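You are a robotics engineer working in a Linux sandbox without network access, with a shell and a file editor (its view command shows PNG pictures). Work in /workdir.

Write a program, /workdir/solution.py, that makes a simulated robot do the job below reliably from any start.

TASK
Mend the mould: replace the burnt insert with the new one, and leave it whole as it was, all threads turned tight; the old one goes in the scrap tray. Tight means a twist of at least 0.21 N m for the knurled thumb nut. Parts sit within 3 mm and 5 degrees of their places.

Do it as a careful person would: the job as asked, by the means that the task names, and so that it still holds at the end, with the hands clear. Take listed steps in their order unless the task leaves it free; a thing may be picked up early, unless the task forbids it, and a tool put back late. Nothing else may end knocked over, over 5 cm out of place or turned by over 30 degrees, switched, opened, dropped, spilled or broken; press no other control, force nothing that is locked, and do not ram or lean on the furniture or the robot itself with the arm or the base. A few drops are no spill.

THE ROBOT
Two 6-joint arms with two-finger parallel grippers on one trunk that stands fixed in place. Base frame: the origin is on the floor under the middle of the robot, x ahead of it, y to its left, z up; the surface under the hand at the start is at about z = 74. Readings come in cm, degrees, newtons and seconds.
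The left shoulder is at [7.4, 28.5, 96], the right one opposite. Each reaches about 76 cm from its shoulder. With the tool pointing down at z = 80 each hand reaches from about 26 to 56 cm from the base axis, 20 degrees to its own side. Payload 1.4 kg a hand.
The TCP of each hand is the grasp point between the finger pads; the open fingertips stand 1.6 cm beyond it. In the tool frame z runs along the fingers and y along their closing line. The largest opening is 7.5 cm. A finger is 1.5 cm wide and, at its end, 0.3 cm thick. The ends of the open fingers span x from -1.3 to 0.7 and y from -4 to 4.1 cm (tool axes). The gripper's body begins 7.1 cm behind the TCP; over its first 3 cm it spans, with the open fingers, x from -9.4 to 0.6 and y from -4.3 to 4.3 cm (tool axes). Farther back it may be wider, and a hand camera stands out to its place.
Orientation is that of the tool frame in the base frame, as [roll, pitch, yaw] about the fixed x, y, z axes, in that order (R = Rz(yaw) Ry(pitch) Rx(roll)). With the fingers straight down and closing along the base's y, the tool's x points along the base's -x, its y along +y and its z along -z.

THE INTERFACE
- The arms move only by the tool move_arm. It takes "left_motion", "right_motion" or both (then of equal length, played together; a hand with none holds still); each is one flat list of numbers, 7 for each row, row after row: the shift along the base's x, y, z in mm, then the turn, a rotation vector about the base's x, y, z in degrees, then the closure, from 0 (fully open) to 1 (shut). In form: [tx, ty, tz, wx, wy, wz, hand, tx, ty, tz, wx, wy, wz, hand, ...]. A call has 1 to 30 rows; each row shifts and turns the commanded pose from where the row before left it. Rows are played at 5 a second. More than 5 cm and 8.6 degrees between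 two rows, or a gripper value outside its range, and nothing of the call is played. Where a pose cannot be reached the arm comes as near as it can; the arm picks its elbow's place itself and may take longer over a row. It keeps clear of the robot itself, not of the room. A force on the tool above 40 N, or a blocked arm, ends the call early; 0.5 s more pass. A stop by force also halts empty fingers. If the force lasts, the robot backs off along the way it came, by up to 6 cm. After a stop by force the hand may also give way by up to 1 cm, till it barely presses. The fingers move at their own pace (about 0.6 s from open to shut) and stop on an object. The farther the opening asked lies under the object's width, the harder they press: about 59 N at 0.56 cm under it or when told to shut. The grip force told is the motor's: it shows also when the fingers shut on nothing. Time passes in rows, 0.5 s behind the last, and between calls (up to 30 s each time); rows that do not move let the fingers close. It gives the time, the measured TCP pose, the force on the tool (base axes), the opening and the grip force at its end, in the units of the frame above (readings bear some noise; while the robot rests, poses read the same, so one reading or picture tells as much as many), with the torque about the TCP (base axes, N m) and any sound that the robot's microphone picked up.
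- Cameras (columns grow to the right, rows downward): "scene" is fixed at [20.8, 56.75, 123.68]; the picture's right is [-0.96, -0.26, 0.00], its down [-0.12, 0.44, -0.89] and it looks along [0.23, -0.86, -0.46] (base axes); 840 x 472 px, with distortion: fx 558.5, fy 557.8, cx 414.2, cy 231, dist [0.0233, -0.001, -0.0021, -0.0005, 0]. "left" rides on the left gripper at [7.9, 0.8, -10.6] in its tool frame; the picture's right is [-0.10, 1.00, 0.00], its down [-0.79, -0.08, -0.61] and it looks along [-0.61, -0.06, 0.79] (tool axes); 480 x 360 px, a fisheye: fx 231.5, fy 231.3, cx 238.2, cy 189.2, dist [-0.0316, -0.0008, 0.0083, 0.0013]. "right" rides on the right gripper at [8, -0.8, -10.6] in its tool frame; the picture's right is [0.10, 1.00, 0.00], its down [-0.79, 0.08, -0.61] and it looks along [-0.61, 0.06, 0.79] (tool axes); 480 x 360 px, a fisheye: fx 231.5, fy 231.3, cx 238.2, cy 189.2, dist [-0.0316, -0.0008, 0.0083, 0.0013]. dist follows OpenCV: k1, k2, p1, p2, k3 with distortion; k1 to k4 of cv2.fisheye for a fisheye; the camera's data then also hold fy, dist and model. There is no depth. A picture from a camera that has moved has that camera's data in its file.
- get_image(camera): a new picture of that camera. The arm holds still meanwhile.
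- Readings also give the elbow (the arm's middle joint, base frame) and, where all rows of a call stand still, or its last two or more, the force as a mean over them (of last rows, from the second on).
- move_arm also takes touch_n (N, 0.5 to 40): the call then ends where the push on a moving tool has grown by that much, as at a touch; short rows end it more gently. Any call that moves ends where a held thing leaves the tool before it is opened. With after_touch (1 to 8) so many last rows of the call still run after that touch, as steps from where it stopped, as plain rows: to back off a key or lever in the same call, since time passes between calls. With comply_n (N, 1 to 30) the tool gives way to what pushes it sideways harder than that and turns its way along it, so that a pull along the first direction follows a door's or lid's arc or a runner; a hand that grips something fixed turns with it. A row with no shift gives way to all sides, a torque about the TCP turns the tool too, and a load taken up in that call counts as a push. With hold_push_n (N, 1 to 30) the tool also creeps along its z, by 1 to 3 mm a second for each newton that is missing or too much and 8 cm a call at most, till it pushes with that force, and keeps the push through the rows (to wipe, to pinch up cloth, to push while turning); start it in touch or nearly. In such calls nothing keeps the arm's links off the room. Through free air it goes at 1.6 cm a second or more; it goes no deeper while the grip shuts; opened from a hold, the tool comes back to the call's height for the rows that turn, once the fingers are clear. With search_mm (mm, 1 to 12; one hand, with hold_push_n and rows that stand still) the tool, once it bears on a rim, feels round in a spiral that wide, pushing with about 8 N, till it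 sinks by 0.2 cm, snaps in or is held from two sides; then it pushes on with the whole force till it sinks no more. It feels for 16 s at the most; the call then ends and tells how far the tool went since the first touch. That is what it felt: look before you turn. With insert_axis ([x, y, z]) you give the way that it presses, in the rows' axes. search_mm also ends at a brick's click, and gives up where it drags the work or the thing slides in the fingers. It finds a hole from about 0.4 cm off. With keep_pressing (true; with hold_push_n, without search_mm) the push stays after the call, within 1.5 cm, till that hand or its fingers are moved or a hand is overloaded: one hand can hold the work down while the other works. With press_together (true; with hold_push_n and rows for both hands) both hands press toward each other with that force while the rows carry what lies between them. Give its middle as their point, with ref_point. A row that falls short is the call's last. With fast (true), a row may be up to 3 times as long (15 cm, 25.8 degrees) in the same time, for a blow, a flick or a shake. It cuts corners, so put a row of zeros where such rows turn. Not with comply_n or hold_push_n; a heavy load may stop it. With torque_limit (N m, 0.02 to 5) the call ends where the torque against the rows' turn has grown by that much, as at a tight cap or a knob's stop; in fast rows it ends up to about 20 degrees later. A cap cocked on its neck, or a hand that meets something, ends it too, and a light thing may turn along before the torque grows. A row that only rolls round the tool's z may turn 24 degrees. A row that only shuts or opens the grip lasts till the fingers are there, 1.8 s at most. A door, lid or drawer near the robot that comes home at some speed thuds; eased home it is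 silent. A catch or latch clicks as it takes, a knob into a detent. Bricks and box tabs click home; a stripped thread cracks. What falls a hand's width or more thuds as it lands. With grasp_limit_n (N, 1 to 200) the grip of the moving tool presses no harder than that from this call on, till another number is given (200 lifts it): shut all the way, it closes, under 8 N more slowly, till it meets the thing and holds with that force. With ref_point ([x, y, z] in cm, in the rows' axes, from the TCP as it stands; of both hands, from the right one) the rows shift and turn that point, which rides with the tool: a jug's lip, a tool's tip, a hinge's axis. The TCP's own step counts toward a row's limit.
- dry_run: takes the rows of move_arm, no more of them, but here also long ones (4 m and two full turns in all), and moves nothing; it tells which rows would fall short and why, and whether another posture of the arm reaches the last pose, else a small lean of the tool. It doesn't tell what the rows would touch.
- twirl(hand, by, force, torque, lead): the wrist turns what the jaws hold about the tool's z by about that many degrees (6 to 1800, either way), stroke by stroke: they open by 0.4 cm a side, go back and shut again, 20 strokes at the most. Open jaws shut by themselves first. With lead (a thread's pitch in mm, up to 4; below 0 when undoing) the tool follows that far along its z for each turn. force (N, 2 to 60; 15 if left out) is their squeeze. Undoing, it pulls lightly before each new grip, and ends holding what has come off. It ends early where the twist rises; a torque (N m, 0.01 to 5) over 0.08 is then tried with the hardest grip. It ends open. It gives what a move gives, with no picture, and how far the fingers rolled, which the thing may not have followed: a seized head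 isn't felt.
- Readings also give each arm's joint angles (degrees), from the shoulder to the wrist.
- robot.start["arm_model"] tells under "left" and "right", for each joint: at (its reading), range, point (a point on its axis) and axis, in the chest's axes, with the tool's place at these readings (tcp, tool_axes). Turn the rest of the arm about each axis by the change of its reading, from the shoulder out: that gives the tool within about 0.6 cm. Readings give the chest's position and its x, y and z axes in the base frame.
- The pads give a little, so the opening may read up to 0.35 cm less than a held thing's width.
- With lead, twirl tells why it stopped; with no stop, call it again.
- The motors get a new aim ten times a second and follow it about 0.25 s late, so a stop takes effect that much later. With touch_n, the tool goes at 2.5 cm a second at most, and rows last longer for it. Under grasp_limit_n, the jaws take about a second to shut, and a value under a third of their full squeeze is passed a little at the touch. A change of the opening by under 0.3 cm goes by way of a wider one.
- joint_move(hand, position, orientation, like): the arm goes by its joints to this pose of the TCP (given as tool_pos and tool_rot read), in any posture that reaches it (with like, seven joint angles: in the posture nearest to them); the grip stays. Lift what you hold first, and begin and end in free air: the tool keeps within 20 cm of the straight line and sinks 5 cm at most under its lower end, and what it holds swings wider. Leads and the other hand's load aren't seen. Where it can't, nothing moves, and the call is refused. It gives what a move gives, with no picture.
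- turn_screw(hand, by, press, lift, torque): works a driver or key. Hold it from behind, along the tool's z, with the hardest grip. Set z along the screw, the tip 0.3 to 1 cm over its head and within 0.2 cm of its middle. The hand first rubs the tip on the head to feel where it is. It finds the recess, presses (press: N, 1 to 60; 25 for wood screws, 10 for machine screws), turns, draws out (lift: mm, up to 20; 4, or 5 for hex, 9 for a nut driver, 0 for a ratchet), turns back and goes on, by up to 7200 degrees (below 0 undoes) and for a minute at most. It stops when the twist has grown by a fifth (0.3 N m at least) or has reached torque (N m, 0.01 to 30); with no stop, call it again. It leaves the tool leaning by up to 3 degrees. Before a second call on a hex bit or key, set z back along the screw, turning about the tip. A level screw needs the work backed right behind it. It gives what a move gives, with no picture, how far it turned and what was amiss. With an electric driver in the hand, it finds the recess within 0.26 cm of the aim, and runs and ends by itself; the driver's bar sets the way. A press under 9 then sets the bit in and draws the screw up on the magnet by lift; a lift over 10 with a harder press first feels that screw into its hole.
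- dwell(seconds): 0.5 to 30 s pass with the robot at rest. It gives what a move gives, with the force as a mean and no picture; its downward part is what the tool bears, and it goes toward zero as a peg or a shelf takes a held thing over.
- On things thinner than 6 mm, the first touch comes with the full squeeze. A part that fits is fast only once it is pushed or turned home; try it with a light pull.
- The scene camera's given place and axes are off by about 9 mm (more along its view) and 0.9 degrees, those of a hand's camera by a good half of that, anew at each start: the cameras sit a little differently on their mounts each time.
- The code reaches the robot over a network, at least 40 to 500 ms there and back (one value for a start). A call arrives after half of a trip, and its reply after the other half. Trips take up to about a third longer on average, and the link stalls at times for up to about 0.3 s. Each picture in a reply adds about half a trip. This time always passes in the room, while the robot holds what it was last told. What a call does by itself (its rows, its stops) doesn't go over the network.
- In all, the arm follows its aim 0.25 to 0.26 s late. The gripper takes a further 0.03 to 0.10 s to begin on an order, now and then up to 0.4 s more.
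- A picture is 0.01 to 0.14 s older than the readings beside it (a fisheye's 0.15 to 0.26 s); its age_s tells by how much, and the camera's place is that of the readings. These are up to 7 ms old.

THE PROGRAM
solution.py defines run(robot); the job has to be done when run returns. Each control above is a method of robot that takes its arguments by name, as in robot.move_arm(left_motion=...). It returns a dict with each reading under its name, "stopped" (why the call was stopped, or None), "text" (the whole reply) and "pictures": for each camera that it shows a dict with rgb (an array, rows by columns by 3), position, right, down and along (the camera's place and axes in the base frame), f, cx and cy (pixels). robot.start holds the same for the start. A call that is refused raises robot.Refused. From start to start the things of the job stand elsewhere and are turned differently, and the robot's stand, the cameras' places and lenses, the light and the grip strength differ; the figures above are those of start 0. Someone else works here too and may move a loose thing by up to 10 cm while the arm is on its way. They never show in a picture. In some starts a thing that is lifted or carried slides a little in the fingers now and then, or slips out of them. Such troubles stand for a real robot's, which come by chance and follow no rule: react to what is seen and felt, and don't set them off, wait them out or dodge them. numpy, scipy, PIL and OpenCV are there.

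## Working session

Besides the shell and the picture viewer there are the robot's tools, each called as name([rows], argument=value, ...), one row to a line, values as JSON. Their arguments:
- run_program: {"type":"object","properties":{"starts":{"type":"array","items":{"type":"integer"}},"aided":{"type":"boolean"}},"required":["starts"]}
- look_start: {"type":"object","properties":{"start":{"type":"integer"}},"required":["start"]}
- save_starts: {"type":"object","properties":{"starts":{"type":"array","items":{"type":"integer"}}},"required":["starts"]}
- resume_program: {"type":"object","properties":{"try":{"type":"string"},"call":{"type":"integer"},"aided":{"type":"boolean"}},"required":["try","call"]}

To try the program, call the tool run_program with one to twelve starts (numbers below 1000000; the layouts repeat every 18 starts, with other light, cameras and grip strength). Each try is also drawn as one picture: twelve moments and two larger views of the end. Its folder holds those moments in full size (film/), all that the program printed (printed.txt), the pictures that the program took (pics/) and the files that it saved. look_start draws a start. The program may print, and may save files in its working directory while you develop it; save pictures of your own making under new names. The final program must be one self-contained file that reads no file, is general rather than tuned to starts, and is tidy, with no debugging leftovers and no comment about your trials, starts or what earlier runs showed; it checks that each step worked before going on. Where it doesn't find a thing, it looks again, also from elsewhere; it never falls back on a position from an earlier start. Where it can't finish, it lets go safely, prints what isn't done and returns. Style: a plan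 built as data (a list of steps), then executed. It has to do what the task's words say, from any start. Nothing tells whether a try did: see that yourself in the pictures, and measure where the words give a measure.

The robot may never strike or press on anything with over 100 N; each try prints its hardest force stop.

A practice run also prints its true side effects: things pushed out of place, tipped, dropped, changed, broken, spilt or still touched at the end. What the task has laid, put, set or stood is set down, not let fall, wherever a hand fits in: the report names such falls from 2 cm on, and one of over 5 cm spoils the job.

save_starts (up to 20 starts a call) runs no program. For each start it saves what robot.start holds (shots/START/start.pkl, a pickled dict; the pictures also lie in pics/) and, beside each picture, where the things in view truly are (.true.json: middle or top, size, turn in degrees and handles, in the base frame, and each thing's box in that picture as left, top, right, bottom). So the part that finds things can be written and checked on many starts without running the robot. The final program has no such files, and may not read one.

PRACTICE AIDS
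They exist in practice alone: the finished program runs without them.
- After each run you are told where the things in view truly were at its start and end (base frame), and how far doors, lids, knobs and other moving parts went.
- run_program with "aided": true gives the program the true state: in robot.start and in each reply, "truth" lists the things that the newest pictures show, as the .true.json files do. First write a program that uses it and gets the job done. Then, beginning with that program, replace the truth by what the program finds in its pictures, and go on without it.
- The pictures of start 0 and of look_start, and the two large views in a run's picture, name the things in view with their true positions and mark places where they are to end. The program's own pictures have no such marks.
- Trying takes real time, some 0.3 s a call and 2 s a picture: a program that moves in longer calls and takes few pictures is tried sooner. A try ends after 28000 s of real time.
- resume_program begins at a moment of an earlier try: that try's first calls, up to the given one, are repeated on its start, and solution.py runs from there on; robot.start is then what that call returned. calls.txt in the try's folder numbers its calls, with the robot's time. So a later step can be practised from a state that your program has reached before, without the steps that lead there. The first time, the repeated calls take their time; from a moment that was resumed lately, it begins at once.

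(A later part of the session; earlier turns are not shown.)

```bash
cd /workdir/dev; cat src/70_job.py
```

```text
# ---------------------------------------------------------------- the job

Swing = namedtuple("Swing", "arm grip low high")
LIGHT_SQUEEZE, RUNNING_TWIST, FIRM_TWIST, TIGHT_TWIST = 0.4, 0.19, 0.33, 0.45


class Mender(Worker):
    """The steps of the job. Each looks at how things stand, so it can be run again after a trouble,
    and raises Trouble unless it has seen that it worked."""

    def __init__(self, robot):
        super().__init__(robot)
        self.biases = {}

    # ---- working at a stud

    def swing_for(self, nut):
        """The hand and grip that give the longest strokes round a nut's stud, and their ends."""
        home, yaws, best = self.scene.home(nut), span(180, 5), (0, None)
        for arm in self.arms:
            middle = arm.chain.bearing(home) - heading(home)
            easy = self.effort(arm, nut, self.on_stud(nut, middle + yaws, THREAD_LENGTH), NUT.grips) < 15
            for grip, usable in zip(NUT.grips, easy.T):
                runs = [list(run) for ok, run in itertools.groupby(range(len(yaws)), lambda i: usable[i]) if ok]
                low, high = yaws[max(runs, key=len)][[0, -1]] + (5, -5) if runs else (0, 0)
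                low, high = max(low, (low + high) / 2 - 100), min(high, (low + high) / 2 + 100)
                swing = Swing(arm, grip, middle + low, middle + high)
                merit = high - low - (180 - lean(grip)) - 0.3 * norm(home[:2, 3] - arm.chain.points[0, :2])
                merit += 25 * (self.key(nut, swing) in self.biases)
                if merit > best[0] and high - low > 50:
                    best = merit, swing
        if best[1] is None:
            raise Trouble(f"no hand can turn the {nut.name}")
        return best[1]

    @staticmethod
    def key(nut, swing):
        return nut, swing.arm, round(lean(swing.grip))

    def on_stud(self, nut, yaw, rise):
        return self.scene.home(nut) @ shift(z=rise) @ spin(yaw)

    def stroke(self, nut, swing, start, end, rise, press=0.0, lead=PITCH):
        """The aims of a stroke round the stud, which rises by lead for each turn."""
        yaws = np.linspace(start, end, int(abs(end - start) / 15) + 2)
        return swing.arm.aims(self.on_stud(nut, yaws, rise + (yaws - start) / 360 * lead) @ swing.grip, press)

    def swing_back(self, nut, swing, start, end, rise):
        arm, back = swing.arm, self.stroke(nut, swing, start, end, rise, lead=0)
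        arm.move([back[0], 2 * NUT_RADIUS + 1.05, *back[1:], *arm.circling(back[-1], 0.25, 4)], 1.5, 17, fast=True)

    def study(self, nut, swing, start, end):
        """Look at the mould from along a stroke, so that the hand will keep to the stud's axis.
        Gives the views."""
        self.make_way(swing.arm)
        swing.arm.move([2 * NUT_RADIUS + PLAY])
        views = []
        for yaw in (start, (start + end) / 2, end):
            self.travel(swing.arm, self.on_stud(nut, yaw, HOVER + THREAD_LENGTH) @ swing.grip)
            views.append(self.look(swing.arm))
        return views

    def check_nut(self, nut, swing, start, end):
        """How high the nut stands on its stud, as seen from along a stroke."""
        rises = [self.scene.measure_rise(view, nut) for view in self.study(nut, swing, start, end)]
        rises = [rise for rise in rises if rise is not None]
        if not rises:
            nut.doubt()
            raise Trouble(f"the {nut.name} is not seen on its stud")
        self.scene.put_home(nut, np.median(rises))
        return np.median(rises)

    def reach_for(self, nut, swing, start, end):
        """Bring the fingers round a nut on its stud, at the start of a stroke. Gives its rise."""
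        rise = max(self.check_nut(nut, swing, end, start), 0)
        nut.pose = self.on_stud(nut, start, rise)
        self.approach(swing.arm, nut, swing.grip)
        return rise

    def learn_bias(self, nut, swing):
        """Note how far off the camera sees the clasped nut while the stud holds it in its true place."""
        truly, nut.fitted = nut.pose, False
        swing.arm.carry(nut, swing.grip)
        view = self.look(swing.arm)
        if view.sure and view.hold_seen and not swing.arm.slid:
            self.biases[self.key(nut, swing)] = np.clip(gap(truly, nut.pose)[:3], -0.25, 0.25)
        swing.arm.carry(None)
        nut.note(truly, True)

    def run_off(self, nut):
        """Turn a nut up its stud till it can be lifted off, and stand it on the table."""
        arm, grip, low, high = swing = self.swing_for(nut)
        rise = self.reach_for(nut, swing, low, high)
        rise *= rise > 0.2
        for count in range(int(10 * 360 / (high - low))):
            self.clasp(arm, nut, grip)
            arm.move(self.stroke(nut, swing, low, high, rise, -0.15), 1.0, 16, fast=True)
            rise = min(rise + (high - low) / 360 * PITCH, THREAD_LENGTH)
            nut.pose = self.on_stud(nut, high, rise)
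            if count == 1 and rise < 0.2:
                self.learn_bias(nut, swing)
            if rise > THREAD_LENGTH - 0.08 and self.lift(arm, nut, grip, 2.4):
                return self.park(arm)
            self.swing_back(nut, swing, high, low, rise)
            if count == 0:
                self.look(arm)
        raise Trouble(f"the {nut.name} does not come off")

    def start_nut(self, nut, swing):
        """Set a loose nut on its stud and give it a first stroke. It is let go only if it stays on."""
        arm, grip, low, high = swing
        self.stand_up(nut)
        self.study(nut, swing, low, high)
        loose = self.on_stud(nut, high, THREAD_LENGTH)
        self.fetch(nut, loose[None], [0], [arm], grip[None])
        goal = shift(*self.biases.get(self.key(nut, swing), np.zeros(3))) @ loose
        self.seat(arm, goal, STUD_TIP_Z - NUT_Z - THREAD_LENGTH)
        held = swing._replace(grip=inverse(loose) @ goal @ inverse(arm.hold))
        arm.move(self.stroke(nut, held, high, low, THREAD_LENGTH, PRESS, 0), 1.0, 16, fast=True)
        self.look(arm, touching=True)
        miss = gap(loose, nut.pose)
        if norm(miss[:2]) > 0.45 or not -0.5 < miss[2] < 0.3:
            raise Trouble(f"the {nut.name} has left its stud")
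        arm.carry(None)
        self.scene.put_home(nut, THREAD_LENGTH)
        self.swing_back(nut, swing, low, high, THREAD_LENGTH)

    def tighten(self, nut, swing, rise):
        """Turn on in small steps with the hardest grip. True once the twist is that of a tight nut,
        or is firm and grows no more because the fingers slip."""
        arm, twists = swing.arm, []
        self.clasp(arm, nut, swing.grip)
        for yaw in np.arange(swing.high - 6, max(swing.high - 73, swing.low), -6):
            aim = arm.aims(self.on_stud(nut, yaw, rise) @ swing.grip)[0]
            arm.move([aim] * 4)
            twists.append(arm.twist)
            if twists[-1] > TIGHT_TWIST or len(twists) > 3 and min(twists[-4:]) > FIRM_TWIST:
                print(f"The {nut.name} is turned with {twists[-1]:.2f} N m.")
                self.open_up(arm, 2 * NUT_RADIUS + PLAY)
                return True
        self.swing_back(nut, swing, yaw, swing.high, rise)
        return False

    # ---- the steps

    def survey(self):
        for arm in self.arms[::-1]:
            self.rest(arm)
        for arm in self.arms:
            for y, tilt in ((34, -15), (24, -20), (40, -8)):
                self.travel(arm, shift(27, y * arm.outward, TABLE_Z + 18) @ hand_down(0, tilt))
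                if arm.calibrate():
                    break
            self.rest(arm)
        for arm, goal in self.outlooks():
            self.look_from(arm, goal)
        if not self.scene.burnt.found:
            raise Trouble("no mould with a burnt insert is to be seen")
        self.find(self.scene.spare)
        self.find(self.scene.tray)

    def unscrew(self, name):
        nut = self.scene.named(name)
        self.find(nut)
        if nut.fitted:
            self.run_off(nut)
        self.stand_up(nut)

    def lay_aside(self, name):
        self.stand_up(self.scene.named(name))

    def scrap(self, name):
        thing, tray = self.scene.named(name), self.scene.tray

        def in_tray():
            self.find(tray)
            self.find(thing)
            place = apply(inverse(tray.pose) @ thing.pose, thing.shape.middle)
            return np.abs(place[:2]).max() < 4.7 and place[2] < 3.3

        def places():
            x, y, yaw = grid(span(2, 1), span(2, 1), np.arange(0, 360, 15)).T
            inside = np.abs(apply(shift(x, y) @ spin(yaw), thing.shape.points)[..., :2]).max((1, 2)) < 4.5
            return (tray.pose @ shift(x, y, 0.4) @ spin(yaw))[inside], 1.5 * np.hypot(x, y)[inside]

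        if in_tray():
            return
        _, arm, _, _, goal = self.fetch(thing, *places(), self.arms, thing.shape.grips)
        self.travel(arm, shift(z=5) @ goal @ inverse(arm.hold))
        if not self.scene.locate(self.look(arm), tray, least=FAIR - 0.1):
            tray.doubt()
            raise Trouble("the scrap tray is not where it was")
        frames, costs = places()
        costs += self.effort(arm, thing, frames, inverse(arm.hold)[None])[:, 0] + 0.05 * norm(gap(goal, frames)[:, 3:])
        if not np.isfinite(costs).any():
            raise Trouble("the scrap tray is out of this hand's reach")
        self.set_down(arm, frames[costs.argmin()])
        if not in_tray():
            raise Trouble(f"the {thing.name} is not in the tray")

    def fit(self, name, entry):
        scene, thing = self.scene, self.scene.named(name)
        self.find(thing)
        if not scene.at_home(thing):
            leg = self.fetch(thing, scene.home(thing)[None], [0], self.arms, thing.shape.grips)
            self.seat(leg.arm, leg.goal, entry)
            self.let_go(leg.arm)
            self.find(thing)
            if not scene.at_home(thing):
                raise Trouble(f"the {thing.name} does not sit in its place")
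        scene.put_home(thing)

    def screw_on(self, name):
        nut = self.scene.named(name)
        self.find(nut)
        arm, grip, low, high = swing = self.swing_for(nut)
        if nut.fitted:
            rise = self.reach_for(nut, swing, high, low)
        else:
            self.start_nut(nut, swing)
            rise = THREAD_LENGTH
        for _ in range(int(10 * 360 / (high - low))):
            self.clasp(arm, nut, grip, LIGHT_SQUEEZE)
            press = PRESS if rise > THREAD_LENGTH - 0.2 else 0.1
            arm.move(self.stroke(nut, swing, high, low, rise, press), 1.0, 16, fast=True)
            rise, twist = max(rise - (high - low) / 360 * PITCH, 0.1), arm.twist
            self.swing_back(nut, swing, low, high, rise)
            if twist > RUNNING_TWIST and self.tighten(nut, swing, rise):
                if self.check_nut(nut, swing, high, low) < 0.22:
                    return
                self.run_off(nut)
                raise Trouble(f"the {nut.name} jammed on its way down")
        raise Trouble(f"the {nut.name} does not get tight")

    def withdraw(self):
        self.recover()
        for arm in self.arms:
            self.rest(arm)


Step = namedtuple("Step", "aim action arguments")
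PLAN = [
    Step("find the mould, the new insert and the tray", Mender.survey, ()),
    Step("take off the right nut", Mender.unscrew, ("right nut",)),
    Step("take off the left nut", Mender.unscrew, ("left nut",)),
    Step("lift off the clamp bar", Mender.lay_aside, ("clamp bar",)),
    Step("put the burnt insert in the scrap tray", Mender.scrap, ("burnt insert",)),
    Step("fit the new insert", Mender.fit, ("new insert", BLOCK_Z - SEAT_Z)),
    Step("put the clamp bar back", Mender.fit, ("clamp bar", STUD_TIP_Z - BAR_Z)),
    Step("screw the left nut tight", Mender.screw_on, ("left nut",)),
    Step("screw the right nut tight", Mender.screw_on, ("right nut",)),
    Step("take the hands away", Mender.withdraw, ()),
]
LET_GO = Step("let go", Mender.abandon, ())
ATTEMPTS = 10


def carry_out(mender, step, attempts=ATTEMPTS):
    for attempt in range(attempts):
        try:
            if attempt:
                mender.recover()
            step.action(mender, *step.arguments)
            return True
        except Trouble as trouble:
            print(f"Trying to {step.aim}: {trouble}.")
    return False


def run(robot):
    mender = Mender(robot)
    for number, step in enumerate(PLAN):
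        if not carry_out(mender, step):
            if not carry_out(mender, PLAN[-1], 2):
                carry_out(mender, LET_GO, 1)
                carry_out(mender, PLAN[-1], 2)
            print("Not done: " + "; ".join(left.aim for left in PLAN[number:-1] or PLAN[-1:]) + ".")
            return
    print("The mould is mended.")
```

```bash
cd /workdir/dev; cat src/20_vision.py src/30_shapes.py
```

```text
# ---------------------------------------------------------------- pictures and edge fitting


def line(start, end, count, margin=0.1):
    """Edge samples, one row each: a point and the edge's direction."""
    start, end = np.array(start, float), np.array(end, float)
    share = np.linspace(margin, 1 - margin, count)[:, None] if count > 1 else 0.5
    points = np.atleast_2d(start + (end - start) * share)
    return np.c_[points, np.tile((end - start) / norm(end - start), (count, 1))]


def circle(centre, radius, count):
    angle = np.arange(count) * 2 * np.pi / count
    cos, sin, zero = np.cos(angle), np.sin(angle), np.zeros(count)
    return np.c_[np.c_[cos, sin, zero] * radius + centre, -sin, cos, zero]


def rectangle(x0, x1, y0, y1, z, along_x, along_y):
    corners = [(x0, y0, z), (x1, y0, z), (x1, y1, z), (x0, y1, z)]
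    counts = (along_x, along_y) * 2
    return np.vstack([line(corners[i], corners[(i + 1) % 4], counts[i]) for i in range(4)])


def moved(frame, edges):
    return np.concatenate([apply(frame, edges[:, :3]), edges[:, 3:6] @ flipped(frame[..., :3, :3])], -1)


def behind(points, eye, boxes):
    """Which points are hidden from the eye by boxes (x0, x1, y0, y1, z0, z1)."""
    boxes = np.array(boxes, float)
    way = eye - points
    way = np.where(np.abs(way) < 1e-9, 1e-9, way)[:, None]
    low = (boxes[None, :, 0::2] + 0.03 - points[:, None]) / way
    high = (boxes[None, :, 1::2] - 0.03 - points[:, None]) / way
    enter, leave = np.minimum(low, high).max(2), np.maximum(low, high).min(2)
    return ((enter < leave) & (leave > 0) & (enter < 1)).any(1)


def widened(mask, margin):
    """A mask grown by margin pixels, or shrunk if that is below 0."""
    disc = cv2.getStructuringElement(cv2.MORPH_ELLIPSE, (2 * abs(margin) + 1,) * 2)
    return (cv2.dilate if margin > 0 else cv2.erode)(mask.astype(np.uint8), disc) > 0


def tones(rgb):
    """How warm, how cold and how light each pixel is."""
    red, green, blue = np.moveaxis(np.log(cv2.GaussianBlur(rgb, (0, 0), 0.8) + 4), -1, 0)
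    return np.dstack([red - green, blue - green, green])


def colour_masks(rgb, table_tone):
    """Which pixels show which material, judged against the tone of the table top in that camera."""
    warm, cold, light = np.moveaxis(tones(rgb) - table_tone, -1, 0)
    table = (np.abs(warm) < 0.07) & (np.abs(cold) < 0.08) & (light > -0.8)
    light -= np.median(light[table]) if table.sum() > 2000 else 0
    masks = {"table": table, "red": warm > 0.55, "blue": (cold > 0.45) & (warm < -0.25),
             "brass": (cold < -0.12) & (warm < 0.3)}
    plain = ~np.any(list(masks.values()), 0)
    return {**masks, "steel": plain & (light > -1.0) & (cold > 0.05), "soot": plain & (light < -0.45)}


class View:
    """One picture with its lens, its place in the world and the pixels that show the room."""

    def __init__(self, picture):
        self.rgb = np.asarray(picture["rgb"]).astype(np.float32)
        u, _, vt = np.linalg.svd(np.c_[picture["right"], picture["down"], picture["along"]])
        self.eye = pose(picture["position"], u @ vt)
        self.focal = np.array([picture["f"], picture.get("fy", picture["f"])], float)
        self.centre = np.array([picture["cx"], picture["cy"]], float)
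        self.lens = np.r_[picture.get("dist", []), np.zeros(5)][:5]
        self.fisheye = picture.get("model") == "fisheye"
        height, width = self.rgb.shape[:2]
        self.free = np.zeros((height, width), bool)
        self.free[3:-3, 3:-3] = True
        if self.fisheye:
            rows, columns = np.mgrid[:height, :width]
            radius = np.hypot(columns - self.centre[0], rows - self.centre[1])
            self.free &= radius < np.percentile(radius[self.rgb.max(2) > 20], 99.9) - 6
        self.slopes, self.colours = {}, {}
        self.sure = self.hold_seen = False

    def project(self, points):
        """Pixels of points given in the camera's axes."""
        x, y, z = np.moveaxis(points, -1, 0)
        k = self.lens
        if self.fisheye:
            radius = np.hypot(x, y) + 1e-9
            angle = np.arctan2(radius, z)
            a2 = np.minimum(angle * angle, 2.0)
            scale = angle * (1 + a2 * (k[0] + a2 * (k[1] + a2 * (k[2] + a2 * k[3])))) / radius
            flat = x * scale, y * scale
        else:
            x, y = x / np.maximum(z, 1e-3), y / np.maximum(z, 1e-3)
            r2 = np.minimum(x * x + y * y, 2.0)
            scale = 1 + r2 * (k[0] + r2 * (k[1] + r2 * k[4]))
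            flat = (x * scale + 2 * k[2] * x * y + k[3] * (r2 + 2 * x * x),
                    y * scale + k[2] * (r2 + 2 * y * y) + 2 * k[3] * x * y)
        return np.stack(flat, -1) * self.focal + self.centre

    def pixels(self, points):
        return self.project(apply(inverse(self.eye), points))

    def on_level(self, at, z):
        """The points at height z that pixels show."""
        rays = np.c_[(at - self.centre) / self.focal, np.ones(len(at))]
        if self.fisheye:
            angle = norm(rays[:, :2]) + 1e-9
            angle_seen = angle.copy()
            for _ in range(5):
                angle = angle_seen / np.polyval([*self.lens[3::-1], 1], np.minimum(angle ** 2, 2.0))
            rays = np.c_[rays[:, :2] * (np.sin(angle) / angle_seen)[:, None], np.cos(angle)]
        rays = rays @ self.eye[:3, :3].T
        return self.eye[:3, 3] + rays * ((z - self.eye[2, 3]) / np.minimum(rays[:, 2], -0.05))[:, None]

    def trace(self, edges):
        """Pixels and unit normals of edge samples given in the world."""
        at = self.pixels(edges[..., :3])
        along = self.pixels(edges[..., :3] + 0.01 * edges[..., 3:6]) - at
        along /= np.linalg.norm(along, axis=-1, keepdims=True) + 1e-12
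        return at, np.stack([along[..., 1], -along[..., 0]], -1)

    def lookup(self, image, at):
        limit = np.array(image.shape[1::-1]) - 1
        whole = np.clip(np.round(at), 0, limit).astype(int)
        return image[whole[..., 1], whole[..., 0]]

    def shows(self, at):
        return self.lookup(self.free, at)

    def tone_at(self, points):
        at = self.pixels(points)
        return np.median(self.lookup(tones(self.rgb), at)[self.shows(at)], 0)

    def cover(self, pieces, margin=0):
        """The pixels of convex pieces, each given by world points."""
        mask = np.zeros(self.free.shape, np.uint8)
        for piece in pieces:
            cv2.fillConvexPoly(mask, cv2.convexHull(np.round(self.pixels(piece)).clip(-2000, 2000).astype(np.int32)), 1)
        return widened(mask, margin)

    def slope(self, blur):
        if blur not in self.slopes:
            soft = cv2.GaussianBlur(np.sqrt(self.rgb + 16) * 20, (0, 0), blur)
            self.slopes[blur] = [cv2.Sobel(soft, -1, *order) * blur / 8 for order in ((1, 0), (0, 1))]
        return self.slopes[blur]

    def support(self, edges, blur, signed=False):
        """How well whole sets of edge samples (sets x samples x 6) lie on edges of the picture."""
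        scores = []
        for part in np.array_split(edges, 1 + edges[..., 0].size // 200000):
            at, normal = self.trace(part)
            dx, dy = (self.lookup(image, at) for image in self.slope(blur))
            across = dx * normal[..., :1] + dy * normal[..., 1:]
            if signed:
                value = np.tanh(across.mean(-1) / 25)
            else:
                along = dx * normal[..., 1:] - dy * normal[..., :1]
                excess = np.linalg.norm(across, axis=-1) - np.linalg.norm(along, axis=-1)
                value = np.tanh(np.maximum(excess, 0) / 20)
            seen = self.shows(at)
            scores.append((value * seen).sum(-1) / (seen.sum(-1) + 0.15 * seen.shape[-1]))
        return np.concatenate(scores)

    def nearest_edges(self, at, normal, reach, signed=False):
        """Distance along each normal to the picture's edge there, and that edge's strength."""
        steps = np.arange(-reach - 1, reach + 1.01, 0.5)
        along = np.c_[-normal[:, 1], normal[:, 0]]
        profile = 0
        for side in (-1, 0, 1):
            spots = (at[:, None] + steps[None, :, None] * normal[:, None] + side * along[:, None])
            profile = profile + cv2.remap(self.rgb, spots.astype(np.float32), None, cv2.INTER_CUBIC) / 3
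        change = profile[:, 2:] - profile[:, :-2]
        change = change.mean(2) * 1.7 if signed else np.linalg.norm(change, axis=2)
        inner = change[:, 1:-1]
        peaks = (inner >= change[:, 2:]) & (inner > change[:, :-2]) & (inner > 0)
        merit = np.sqrt(np.abs(inner)) * peaks * np.exp(-(steps[2:-2] / reach) ** 2)
        best, rows = merit.argmax(1) + 1, np.arange(len(at))
        before, peak, after = (change[rows, best + k] for k in (-1, 0, 1))
        offset = steps[1:-1][best] + 0.25 * (before - after) / np.minimum(before - 2 * peak + after, -1e-6)
        return offset, peak * (merit.max(1) > 0)


class Fit:
    """A pose found in pictures: share is the part of the visible edge samples that agree with it."""

    def __init__(self, frame, share=0.0, count=0, spread=None):
        self.pose, self.share, self.count = frame, share, count
        self.spread = np.eye(6) * 1e4 if spread is None else spread
        self.merit = count * (2 - 1 / share) if share else -np.inf


def fit_edges(sights, start, prior, sigma, reaches=(4, 3, 2, 1.5), signed=False):
    """Pose of a body that lays its edges on those of the pictures.

    sights lists (view, function of the body's pose that gives the visible edge samples in
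    body axes); prior and sigma say where the pose is expected and how surely.
    """
    frame, stiff = start, np.diag(1 / np.array(sigma, float) ** 2)
    for reach in reaches:
        matches, visible = [], 0
        for view, edges_of in sights:
            edges = edges_of(frame)
            at, normal = view.trace(moved(frame, edges))
            seen = view.shows(at)
            if seen.any():
                offset, strength = view.nearest_edges(at[seen], normal[seen], reach, signed)
                found = strength > 6
                goal = at[seen] + offset[:, None] * normal[seen]
                matches.append((view, edges[seen][found, :3], goal[found], normal[seen][found]))
                visible += seen.sum()
        if sum(len(match[1]) for match in matches) < 8:
            return Fit(start)

        def misses(trial):
            return np.concatenate([((view.pixels(apply(trial, points)) - goal) * normal).sum(1)
                                   for view, points, goal, normal in matches])

        for _ in range(3):
            miss = misses(frame)
            slopes = np.array([(misses(trial) - miss) / 1e-3 for trial in nudged(frame, np.eye(6) * 1e-3)]).T
            weight = 1 / (1 + (miss / (0.3 * reach)) ** 2) / 0.6 ** 2
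            information = slopes.T @ (slopes * weight[:, None]) + stiff
            pull = stiff @ gap(frame, prior) - slopes.T @ (miss * weight)
            frame = nudged(frame, np.linalg.solve(information, pull))
    count = int((np.abs(misses(frame)) < 0.8).sum())
    return Fit(frame, count / visible, count, np.linalg.inv(information))


def best_poses(view, edges, poses, blur, keep, signed=False):
    """The few poses under which the edge samples get most support, unlike one another,
    each with that support."""
    if not len(edges):
        return []
    placed = moved(poses, edges)
    support, chosen = view.support(placed, blur, signed), []
    for index in np.argsort(-support)[:60 * keep]:
        at = view.pixels(placed[index, :, :3])
        if all(norm(at - other).mean() > 2.5 * blur for other, _ in chosen):
            chosen.append((at, index))
        if len(chosen) == keep:
            break
    return [(support[index], poses[index]) for _, index in chosen]
# ---------------------------------------------------------------- shapes of the parts and the hand
# Each part's origin lies in the middle of its underside, z up. The mould's y runs along its
# bar; an insert's x points from its body to its heel. Heights count from the table.

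TABLE_Z, FULL_OPENING = 74.0, 7.5
SEAT_Z, BLOCK_Z, BAR_Z, NUT_Z, STUD_TIP_Z = 2.0, 4.0, 4.27, 5.07, 6.12
STUD_Y, POCKET_X, POCKET_Y = 12.8, 3.1, 7.5
NUT_RADIUS, NUT_HEIGHT, NUT_COLLAR = 1.42, 2.11, 0.76
PITCH, THREAD_LENGTH = 0.125, 0.76
PINCH, ALL_ROUND = shift(0.15, 0, -0.85), np.arange(-180, 180, 6)


class Shape:
    """Edges that show in pictures and boxes that fill the body. rounds are cylinders about its z,
    each as radius, bottom and top."""

    def __init__(self, edges, boxes, rounds=()):
        self.edges, self.boxes, self.rounds = np.vstack(edges), np.array(boxes, float), rounds
        self.pieces = np.array([grid(x, y, box[4:]) for box in self.boxes
                                for x in self.cuts(*box[:2]) for y in self.cuts(*box[2:4])])
        self.points = np.unique(self.pieces.reshape(-1, 3), axis=0)
        self.middle = (self.points.min(0) + self.points.max(0)) / 2
        self.extent = np.ptp(self.points, axis=0)
        inside = grid(*[(0.12, 0.5, 0.88)] * 3)
        self.filling = np.vstack([piece[0] + inside * (piece[-1] - piece[0]) for piece in self.pieces])

    @staticmethod
    def cuts(low, high):
        marks = np.linspace(low, high, int(np.ceil((high - low) / 4)) + 1)
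        return list(zip(marks, marks[1:]))

    def visible(self, frame, eye, others=()):
        """Edge samples that neither the body nor the other things hide from the eye."""
        edges, own_eye = self.edges, apply(inverse(frame), eye)
        for radius, bottom, top in self.rounds:
            if norm(own_eye[:2]) > 0.3 * norm(own_eye):
                for side in (-1, 1):
                    angle = np.arctan2(own_eye[1], own_eye[0]) + side * np.arccos(radius / norm(own_eye[:2]))
                    x, y = radius * np.cos(angle), radius * np.sin(angle)
                    edges = np.vstack([edges, line((x, y, bottom), (x, y, top), int(3 * (top - bottom)), 0.2)])
        edges = edges[~behind(edges[:, :3], own_eye, self.boxes)]
        return edges[~hidden(apply(frame, edges[:, :3]), eye, others)]

    def grounded(self, frames, level=TABLE_Z):
        """The frames, raised or lowered so that the body's lowest point is at a level."""
        return shift(z=level - apply(frames, self.points)[..., 2].min(-1)) @ frames


class Part(Shape):
    """A shape that is handled.

    weight is in N, widths are those between jaws that close along its x, y and z, and alike are
    the turns that leave it as it is. grips are tool poses for when it stands upright; odd_grips
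    (a stack for each closing line) serve when it has fallen. falls are the ways it may then lie,
    and stages those in which it can be let go to get it upright again, the best first.
    """

    def __init__(self, shape, weight, widths, alike, grips, odd_grips, falls, stages):
        super().__init__(*shape)
        self.weight, self.widths, self.alike = weight, widths, spin(np.array(alike, float))
        self.grips, self.odd_grips, self.falls, self.stages = grips, odd_grips, falls, stages

    def width(self, grip):
        return self.widths[np.abs(grip[:3, 1]).argmax()]


def hidden(points, eye, things):
    """Which points of the world the things hide from the eye."""
    result = np.zeros(len(points), bool)
    for thing in things:
        back = inverse(thing.pose)
        result |= behind(apply(back, points), apply(back, eye), thing.shape.boxes)
    return result


def grips_round(centre, yaws, tilts, distance=0.0):
    """Tool poses that pinch a part at some distance from a centre, coming from many directions."""
    return shift(*centre) @ hand_down(*grid(yaws, tilts).T) @ shift(z=-distance) @ PINCH


def tipped(*turns):
    """Poses turned by each (x, y) in degrees: first about y, then about x."""
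    about_x, about_y = np.array(turns, float).T
    return turn(0, about_x) @ turn(1, about_y)


def insert_shape(marks):
    edges = [rectangle(-2.3, 1.3, -1.61, 1.61, 4.0, 6, 6), line((2.3, -1.6, 2.27), (2.3, 1.6, 2.27), 5),
             rectangle(-2.3, 2.3, -1.6, 1.6, 0.0, 4, 3)]
    for y in (-1.6, 1.6):
        edges += [line((1.3, y, 2.27), (2.3, y, 2.27), 2, 0.3), line((-2.3, y, 0), (-2.3, y, 4), 4, 0.15),
                  line((1.3, y, 2.27), (1.3, y, 4), 2, 0.3), line((2.3, y, 0), (2.3, y, 2.27), 2, 0.3)]
    if marks:
        edges += [circle((-1.19, 0, 4.0), 0.57, 10), rectangle(-0.21, 0.9, -1.19, 1.19, 4.0, 1, 4)]
    boxes = [(-2.3, 1.3, -1.6, 1.6, 0, 4.0), (1.2, 2.3, -1.6, 1.6, 0, 2.27)]
    ways = np.array([(1, 0), (-1, 0), (0, 1), (0, -1)])
    return Part((edges, boxes), 3.9, (4.6, 3.2, 4.0), [0],
                grips_round((-0.45, 0, 2.0), (0, 180), np.arange(-16, 45, 6), 1.2),
                [grips_round((-0.45, 0, 2.0), (0, 180), ALL_ROUND, 0.8), grips_round((0, 0, 1.5), (90, -90), ALL_ROUND)],
                tipped(*90 * ways, (180, 0)),
                [tipped((0, 0)), tipped(*10 * ways), tipped(*20 * ways), tipped(*90 * ways), tipped(*108 * ways)])


def mould_shape():
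    edges = [rectangle(-7.4, 7.4, -15.18, 15.18, 1.95, 14, 28), rectangle(-5.89, 5.89, -11.2, 11.2, BLOCK_Z, 14, 22)]
    boxes = [(-7.4, 7.4, -15.18, 15.18, 0, 1.95), (-5.89, 5.89, -11.2, 11.2, 0, BLOCK_Z), (7.4, 9.6, -9, 9, 0, 1.7)]
    for end in (-1, 1):
        edges.append(line((-2, end * 14.77, BAR_Z), (2, end * 14.77, BAR_Z), 4))
        boxes += [(-2, 2, *sorted((end * 11.2, end * 14.77)), 0, BAR_Z),
                  (-0.4, 0.4, end * STUD_Y - 0.4, end * STUD_Y + 0.4, 0, STUD_TIP_Z)]
        for side in (-1, 1):
            edges += [circle((side * 5.8, end * 13.5, 2.56), 0.22, 6),
                      line((side * 2, end * 11.2, BAR_Z), (side * 2, end * 14.77, BAR_Z), 4)]
    return Shape(edges, boxes)


def nut_shape():
    edges = [circle((0, 0, NUT_HEIGHT), NUT_RADIUS, 32), circle((0, 0, NUT_HEIGHT), 0.43, 12),
             circle((0, 0, NUT_COLLAR), NUT_RADIUS, 32), circle((0, 0, 0), 0.8, 14), circle((0, 0, 0), 0.43, 8)]
    boxes = [(-x, x, -y, y, NUT_COLLAR, NUT_HEIGHT) for x, y in ((1.36, 0.5), (1.03, 1.03), (0.5, 1.36))]
    boxes += [(-x, x, -y, y, 0, NUT_COLLAR) for x, y in ((0.72, 0.4), (0.4, 0.72))]
    rounds = [(NUT_RADIUS, NUT_COLLAR, NUT_HEIGHT), (0.8, 0, NUT_COLLAR)]
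    return Part((edges, boxes, rounds), 0.7, (2.8, 2.8, NUT_HEIGHT), wrap(np.arange(0, 360, 15)),
                grips_round((0, 0, NUT_HEIGHT - 0.65), [0], (10, 15, 20, 25, 30)),
                [np.vstack([grips_round((0, 0, z), [0], ALL_ROUND) for z in (1.45, 0.95)])],
                tipped((0, 47), (0, 90), (0, 135), (0, 180)),
                [tipped((0, 0))] + [tipped((0, angle), (0, -angle)) for angle in (10, 18, 90, 104)])


def bar_shape():
    edges = [rectangle(-1.65, 1.65, -14.6, 14.6, 0.8, 8, 26), rectangle(-1.65, 1.65, -14.6, 14.6, 0, 6, 16),
             rectangle(-0.58, 0.58, -8.44, 8.44, 4.0, 7, 16)]
    for end in (-1, 1):
        edges += [line((-0.58, end * 8.44, 0.8), (0.58, end * 8.44, 0.8), 7), circle((0, end * STUD_Y, 0.8), 0.5, 10)]
        edges += [line((x, end * 8.44, 0.8), (x, end * 8.44, 4.0), 3, 0.25) for x in (-0.58, 0.58)]
    boxes = [(-1.65, 1.65, -14.6, 14.6, 0, 0.8), (-0.58, 0.58, -8.44, 8.44, 0, 4.0)]
    flange = shift(-1.45, 0, 0.4) @ turn(1, -90) @ grips_round((0, 0, 0), (90, -90), (0, 10))
    return Part((edges, boxes), 3.9, (1.16, 29.2, 0.8), (0, 180),
                grips_round((0, 0, 2.95), (90, -90), (-4, 2, 8, 14, 20)),
                [grips_round((0, 0, 2.95), (90, -90), np.arange(-16, 33, 8)), flange],
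                tipped(*grid((0, 7, -7), (0, 25, -25, 50, -50, 80, -80, 108, -108))),
                [tipped((0, 0))] + [tipped((0, angle), (0, -angle)) for angle in (25, 35, 43)])


def tray_shape():
    sides = [moved(spin(angle), line((-6, 6, z), (6, 6, z), 12, 0.14)) for angle in (0, 90, 180, 270) for z in (0.2, 3)]
    return Shape(sides, [(-6, 6, -6, 6, 0, 0.4), (-6, -5.7, -6, 6, 0, 3), (5.7, 6, -6, 6, 0, 3),
                         (-6, 6, -6, -5.7, 0, 3), (-6, 6, 5.7, 6, 0, 3)])


MOULD, BAR, NUT, TRAY = mould_shape(), bar_shape(), nut_shape(), tray_shape()
INSERT, BURNT = insert_shape(True), insert_shape(False)
BAR_ENDS = grid([0], (-14, 14), [0.8])
HOSE_NIPPLES = np.array([grid((7.4, 9.8), (y - 1.2, y + 1.2), (0, 2)) for y in (-6, 6)])
POCKETS = [shift(side * POCKET_X, row * POCKET_Y, SEAT_Z) @ spin(0 if side < 0 else 180)
           for side in (-1, 1) for row in (-1, 0, 1)]
STAND = Shape([np.zeros((0, 6))], [(-10, 16, -46, 46, 0, 13)])

# Outlines of the right hand's shut fingers in tool axes: the side that the finger opens to,
# the corners, and the samples between them. The left hand is the mirror image.
FINGER_OUTLINES = [
    (-1, [(0.34, -2.52, -6.43), (0.61, -2.36, -5.01), (0.67, -0.72, -1.23), (0.60, -0.26, 1.53),
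          (0.58, -0.02, 1.71), (-0.71, 0.06, 1.38), (-4.35, -0.15, -2.93)], [6, 10, 8, 1, 3, 14]),
    (1, [(-4.40, 0.17, -3.11), (-0.68, 0.01, 1.46), (0.59, 0.06, 1.60), (0.63, 0.30, 1.55),
         (0.65, 0.78, -1.17), (0.66, 2.53, -5.39), (0.62, 2.55, -5.90)], [14, 3, 1, 8, 10, 3]),
    (-1, [(0.66, 1.0, -6.36), (0.68, 3.2, -6.37)], [8]),
]
FINGER_PIECES = [
    [(0.65, 0, 1.6), (0.65, 0.3, 1.6), (-0.7, 0, 1.5), (-0.7, 0.3, 1.5),
     (0.65, 0, -1.2), (0.65, 0.78, -1.2), (-2.9, 0, -1.2), (-2.9, 0.4, -1.2)],
    [(0.65, 0, -1.2), (0.65, 0.78, -1.2), (-2.9, 0, -1.2), (0.65, 2.55, -5.2),
     (-7.0, 0, -5.4), (0.65, 0, -7.2), (0.65, 2.55, -7.2), (-7.0, 2.55, -7.2)],
]


def finger_edges(side, width):
    edges = []
    for way, corners, counts in FINGER_OUTLINES:
        corners = np.array(corners) + (0, way * width / 2, 0)
        for start, end, count in zip(corners, corners[1:], counts):
            edges.append(line(start, end, count, 0.15 if count > 3 else 0.3))
    edges = np.vstack(edges if width > 7 else edges[:-1])
    return edges * (1, -1, 1, -1, 1, -1) if side == "left" else edges


def gripper_pieces(side, width):
    """Convex pieces, as points in tool axes, that cover what the hand's camera sees of the hand."""
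    mirror = (1, -1 if side == "left" else 1, 1)
    pieces = [(np.array(piece) + (0, width / 2, 0)) * (1, way, 1) for piece in FINGER_PIECES for way in (-1, 1)]
    pieces.append(grid((0.7, -1), np.linspace(-2.5, 3.7, 5) - width / 2, (-6.35, -8)))
    pieces += [grid((0.7, -4), (y, y + 2.2), (-7.5, -12)) for y in (-4.4, -2.2, 0, 2.2)]
    return [piece * mirror for piece in pieces]


def hand_points(width):
    """Points in tool axes that cover the fingers, the gripper's body and the camera."""
    near = [(0.65, 0.3, 1.6), (0.65, 0.8, -1.2), (0.65, 2.5, -5.3)]
    far = [(0.65, 0.3, 1.6), (-0.7, 0.3, 1.5), (-4.4, 0.5, -3.0), (-9.4, 0.5, -5.6)]
    finger = np.vstack([np.linspace(a, b, 6) for edge in (near, far) for a, b in zip(edge, edge[1:])])
    finger = np.vstack([finger + (0, width / 2, 0), finger[-18:-6] * (1, 0, 1) + (0, width / 2, 0)])
    body = grid(np.linspace(-9.4, 0.7, 5), np.linspace(-4.4, 4.4, 5), [-7.0])
    wrist = grid((-11, 0), (-4.5, 4.5), (-14, -21, -28))
    camera = grid((7.2, 9, 10.7), (-2.2, 0, 2.2), [-9.8])
    return np.vstack([finger, finger * (1, -1, 1), body, wrist, camera])


def find_camera_mount(side, shots):
    """The camera's pose in tool axes, from pictures (view, jaw opening) of the fingers.
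    Each view comes with its eye at the nominal mount."""
    nominal = shots[0][0].eye
    for view, _ in shots:
        view.eye = np.eye(4)
    guess = inverse(nominal)
    steps = grid(*[span(1.2, 0.15)] * 3, [0], [0], [0])
    view, width = shots[0]
    start = best_poses(view, finger_edges(side, width), nudged(guess, steps), 1.5, 1, signed=True)[0][1]
    sights = [(view, lambda _, width=width: finger_edges(side, width)) for view, width in shots]
    fit = fit_edges(sights, start, guess, [0.5] * 3 + [0.35] * 3, signed=True)
    fit.pose = inverse(fit.pose)
    return fit
```

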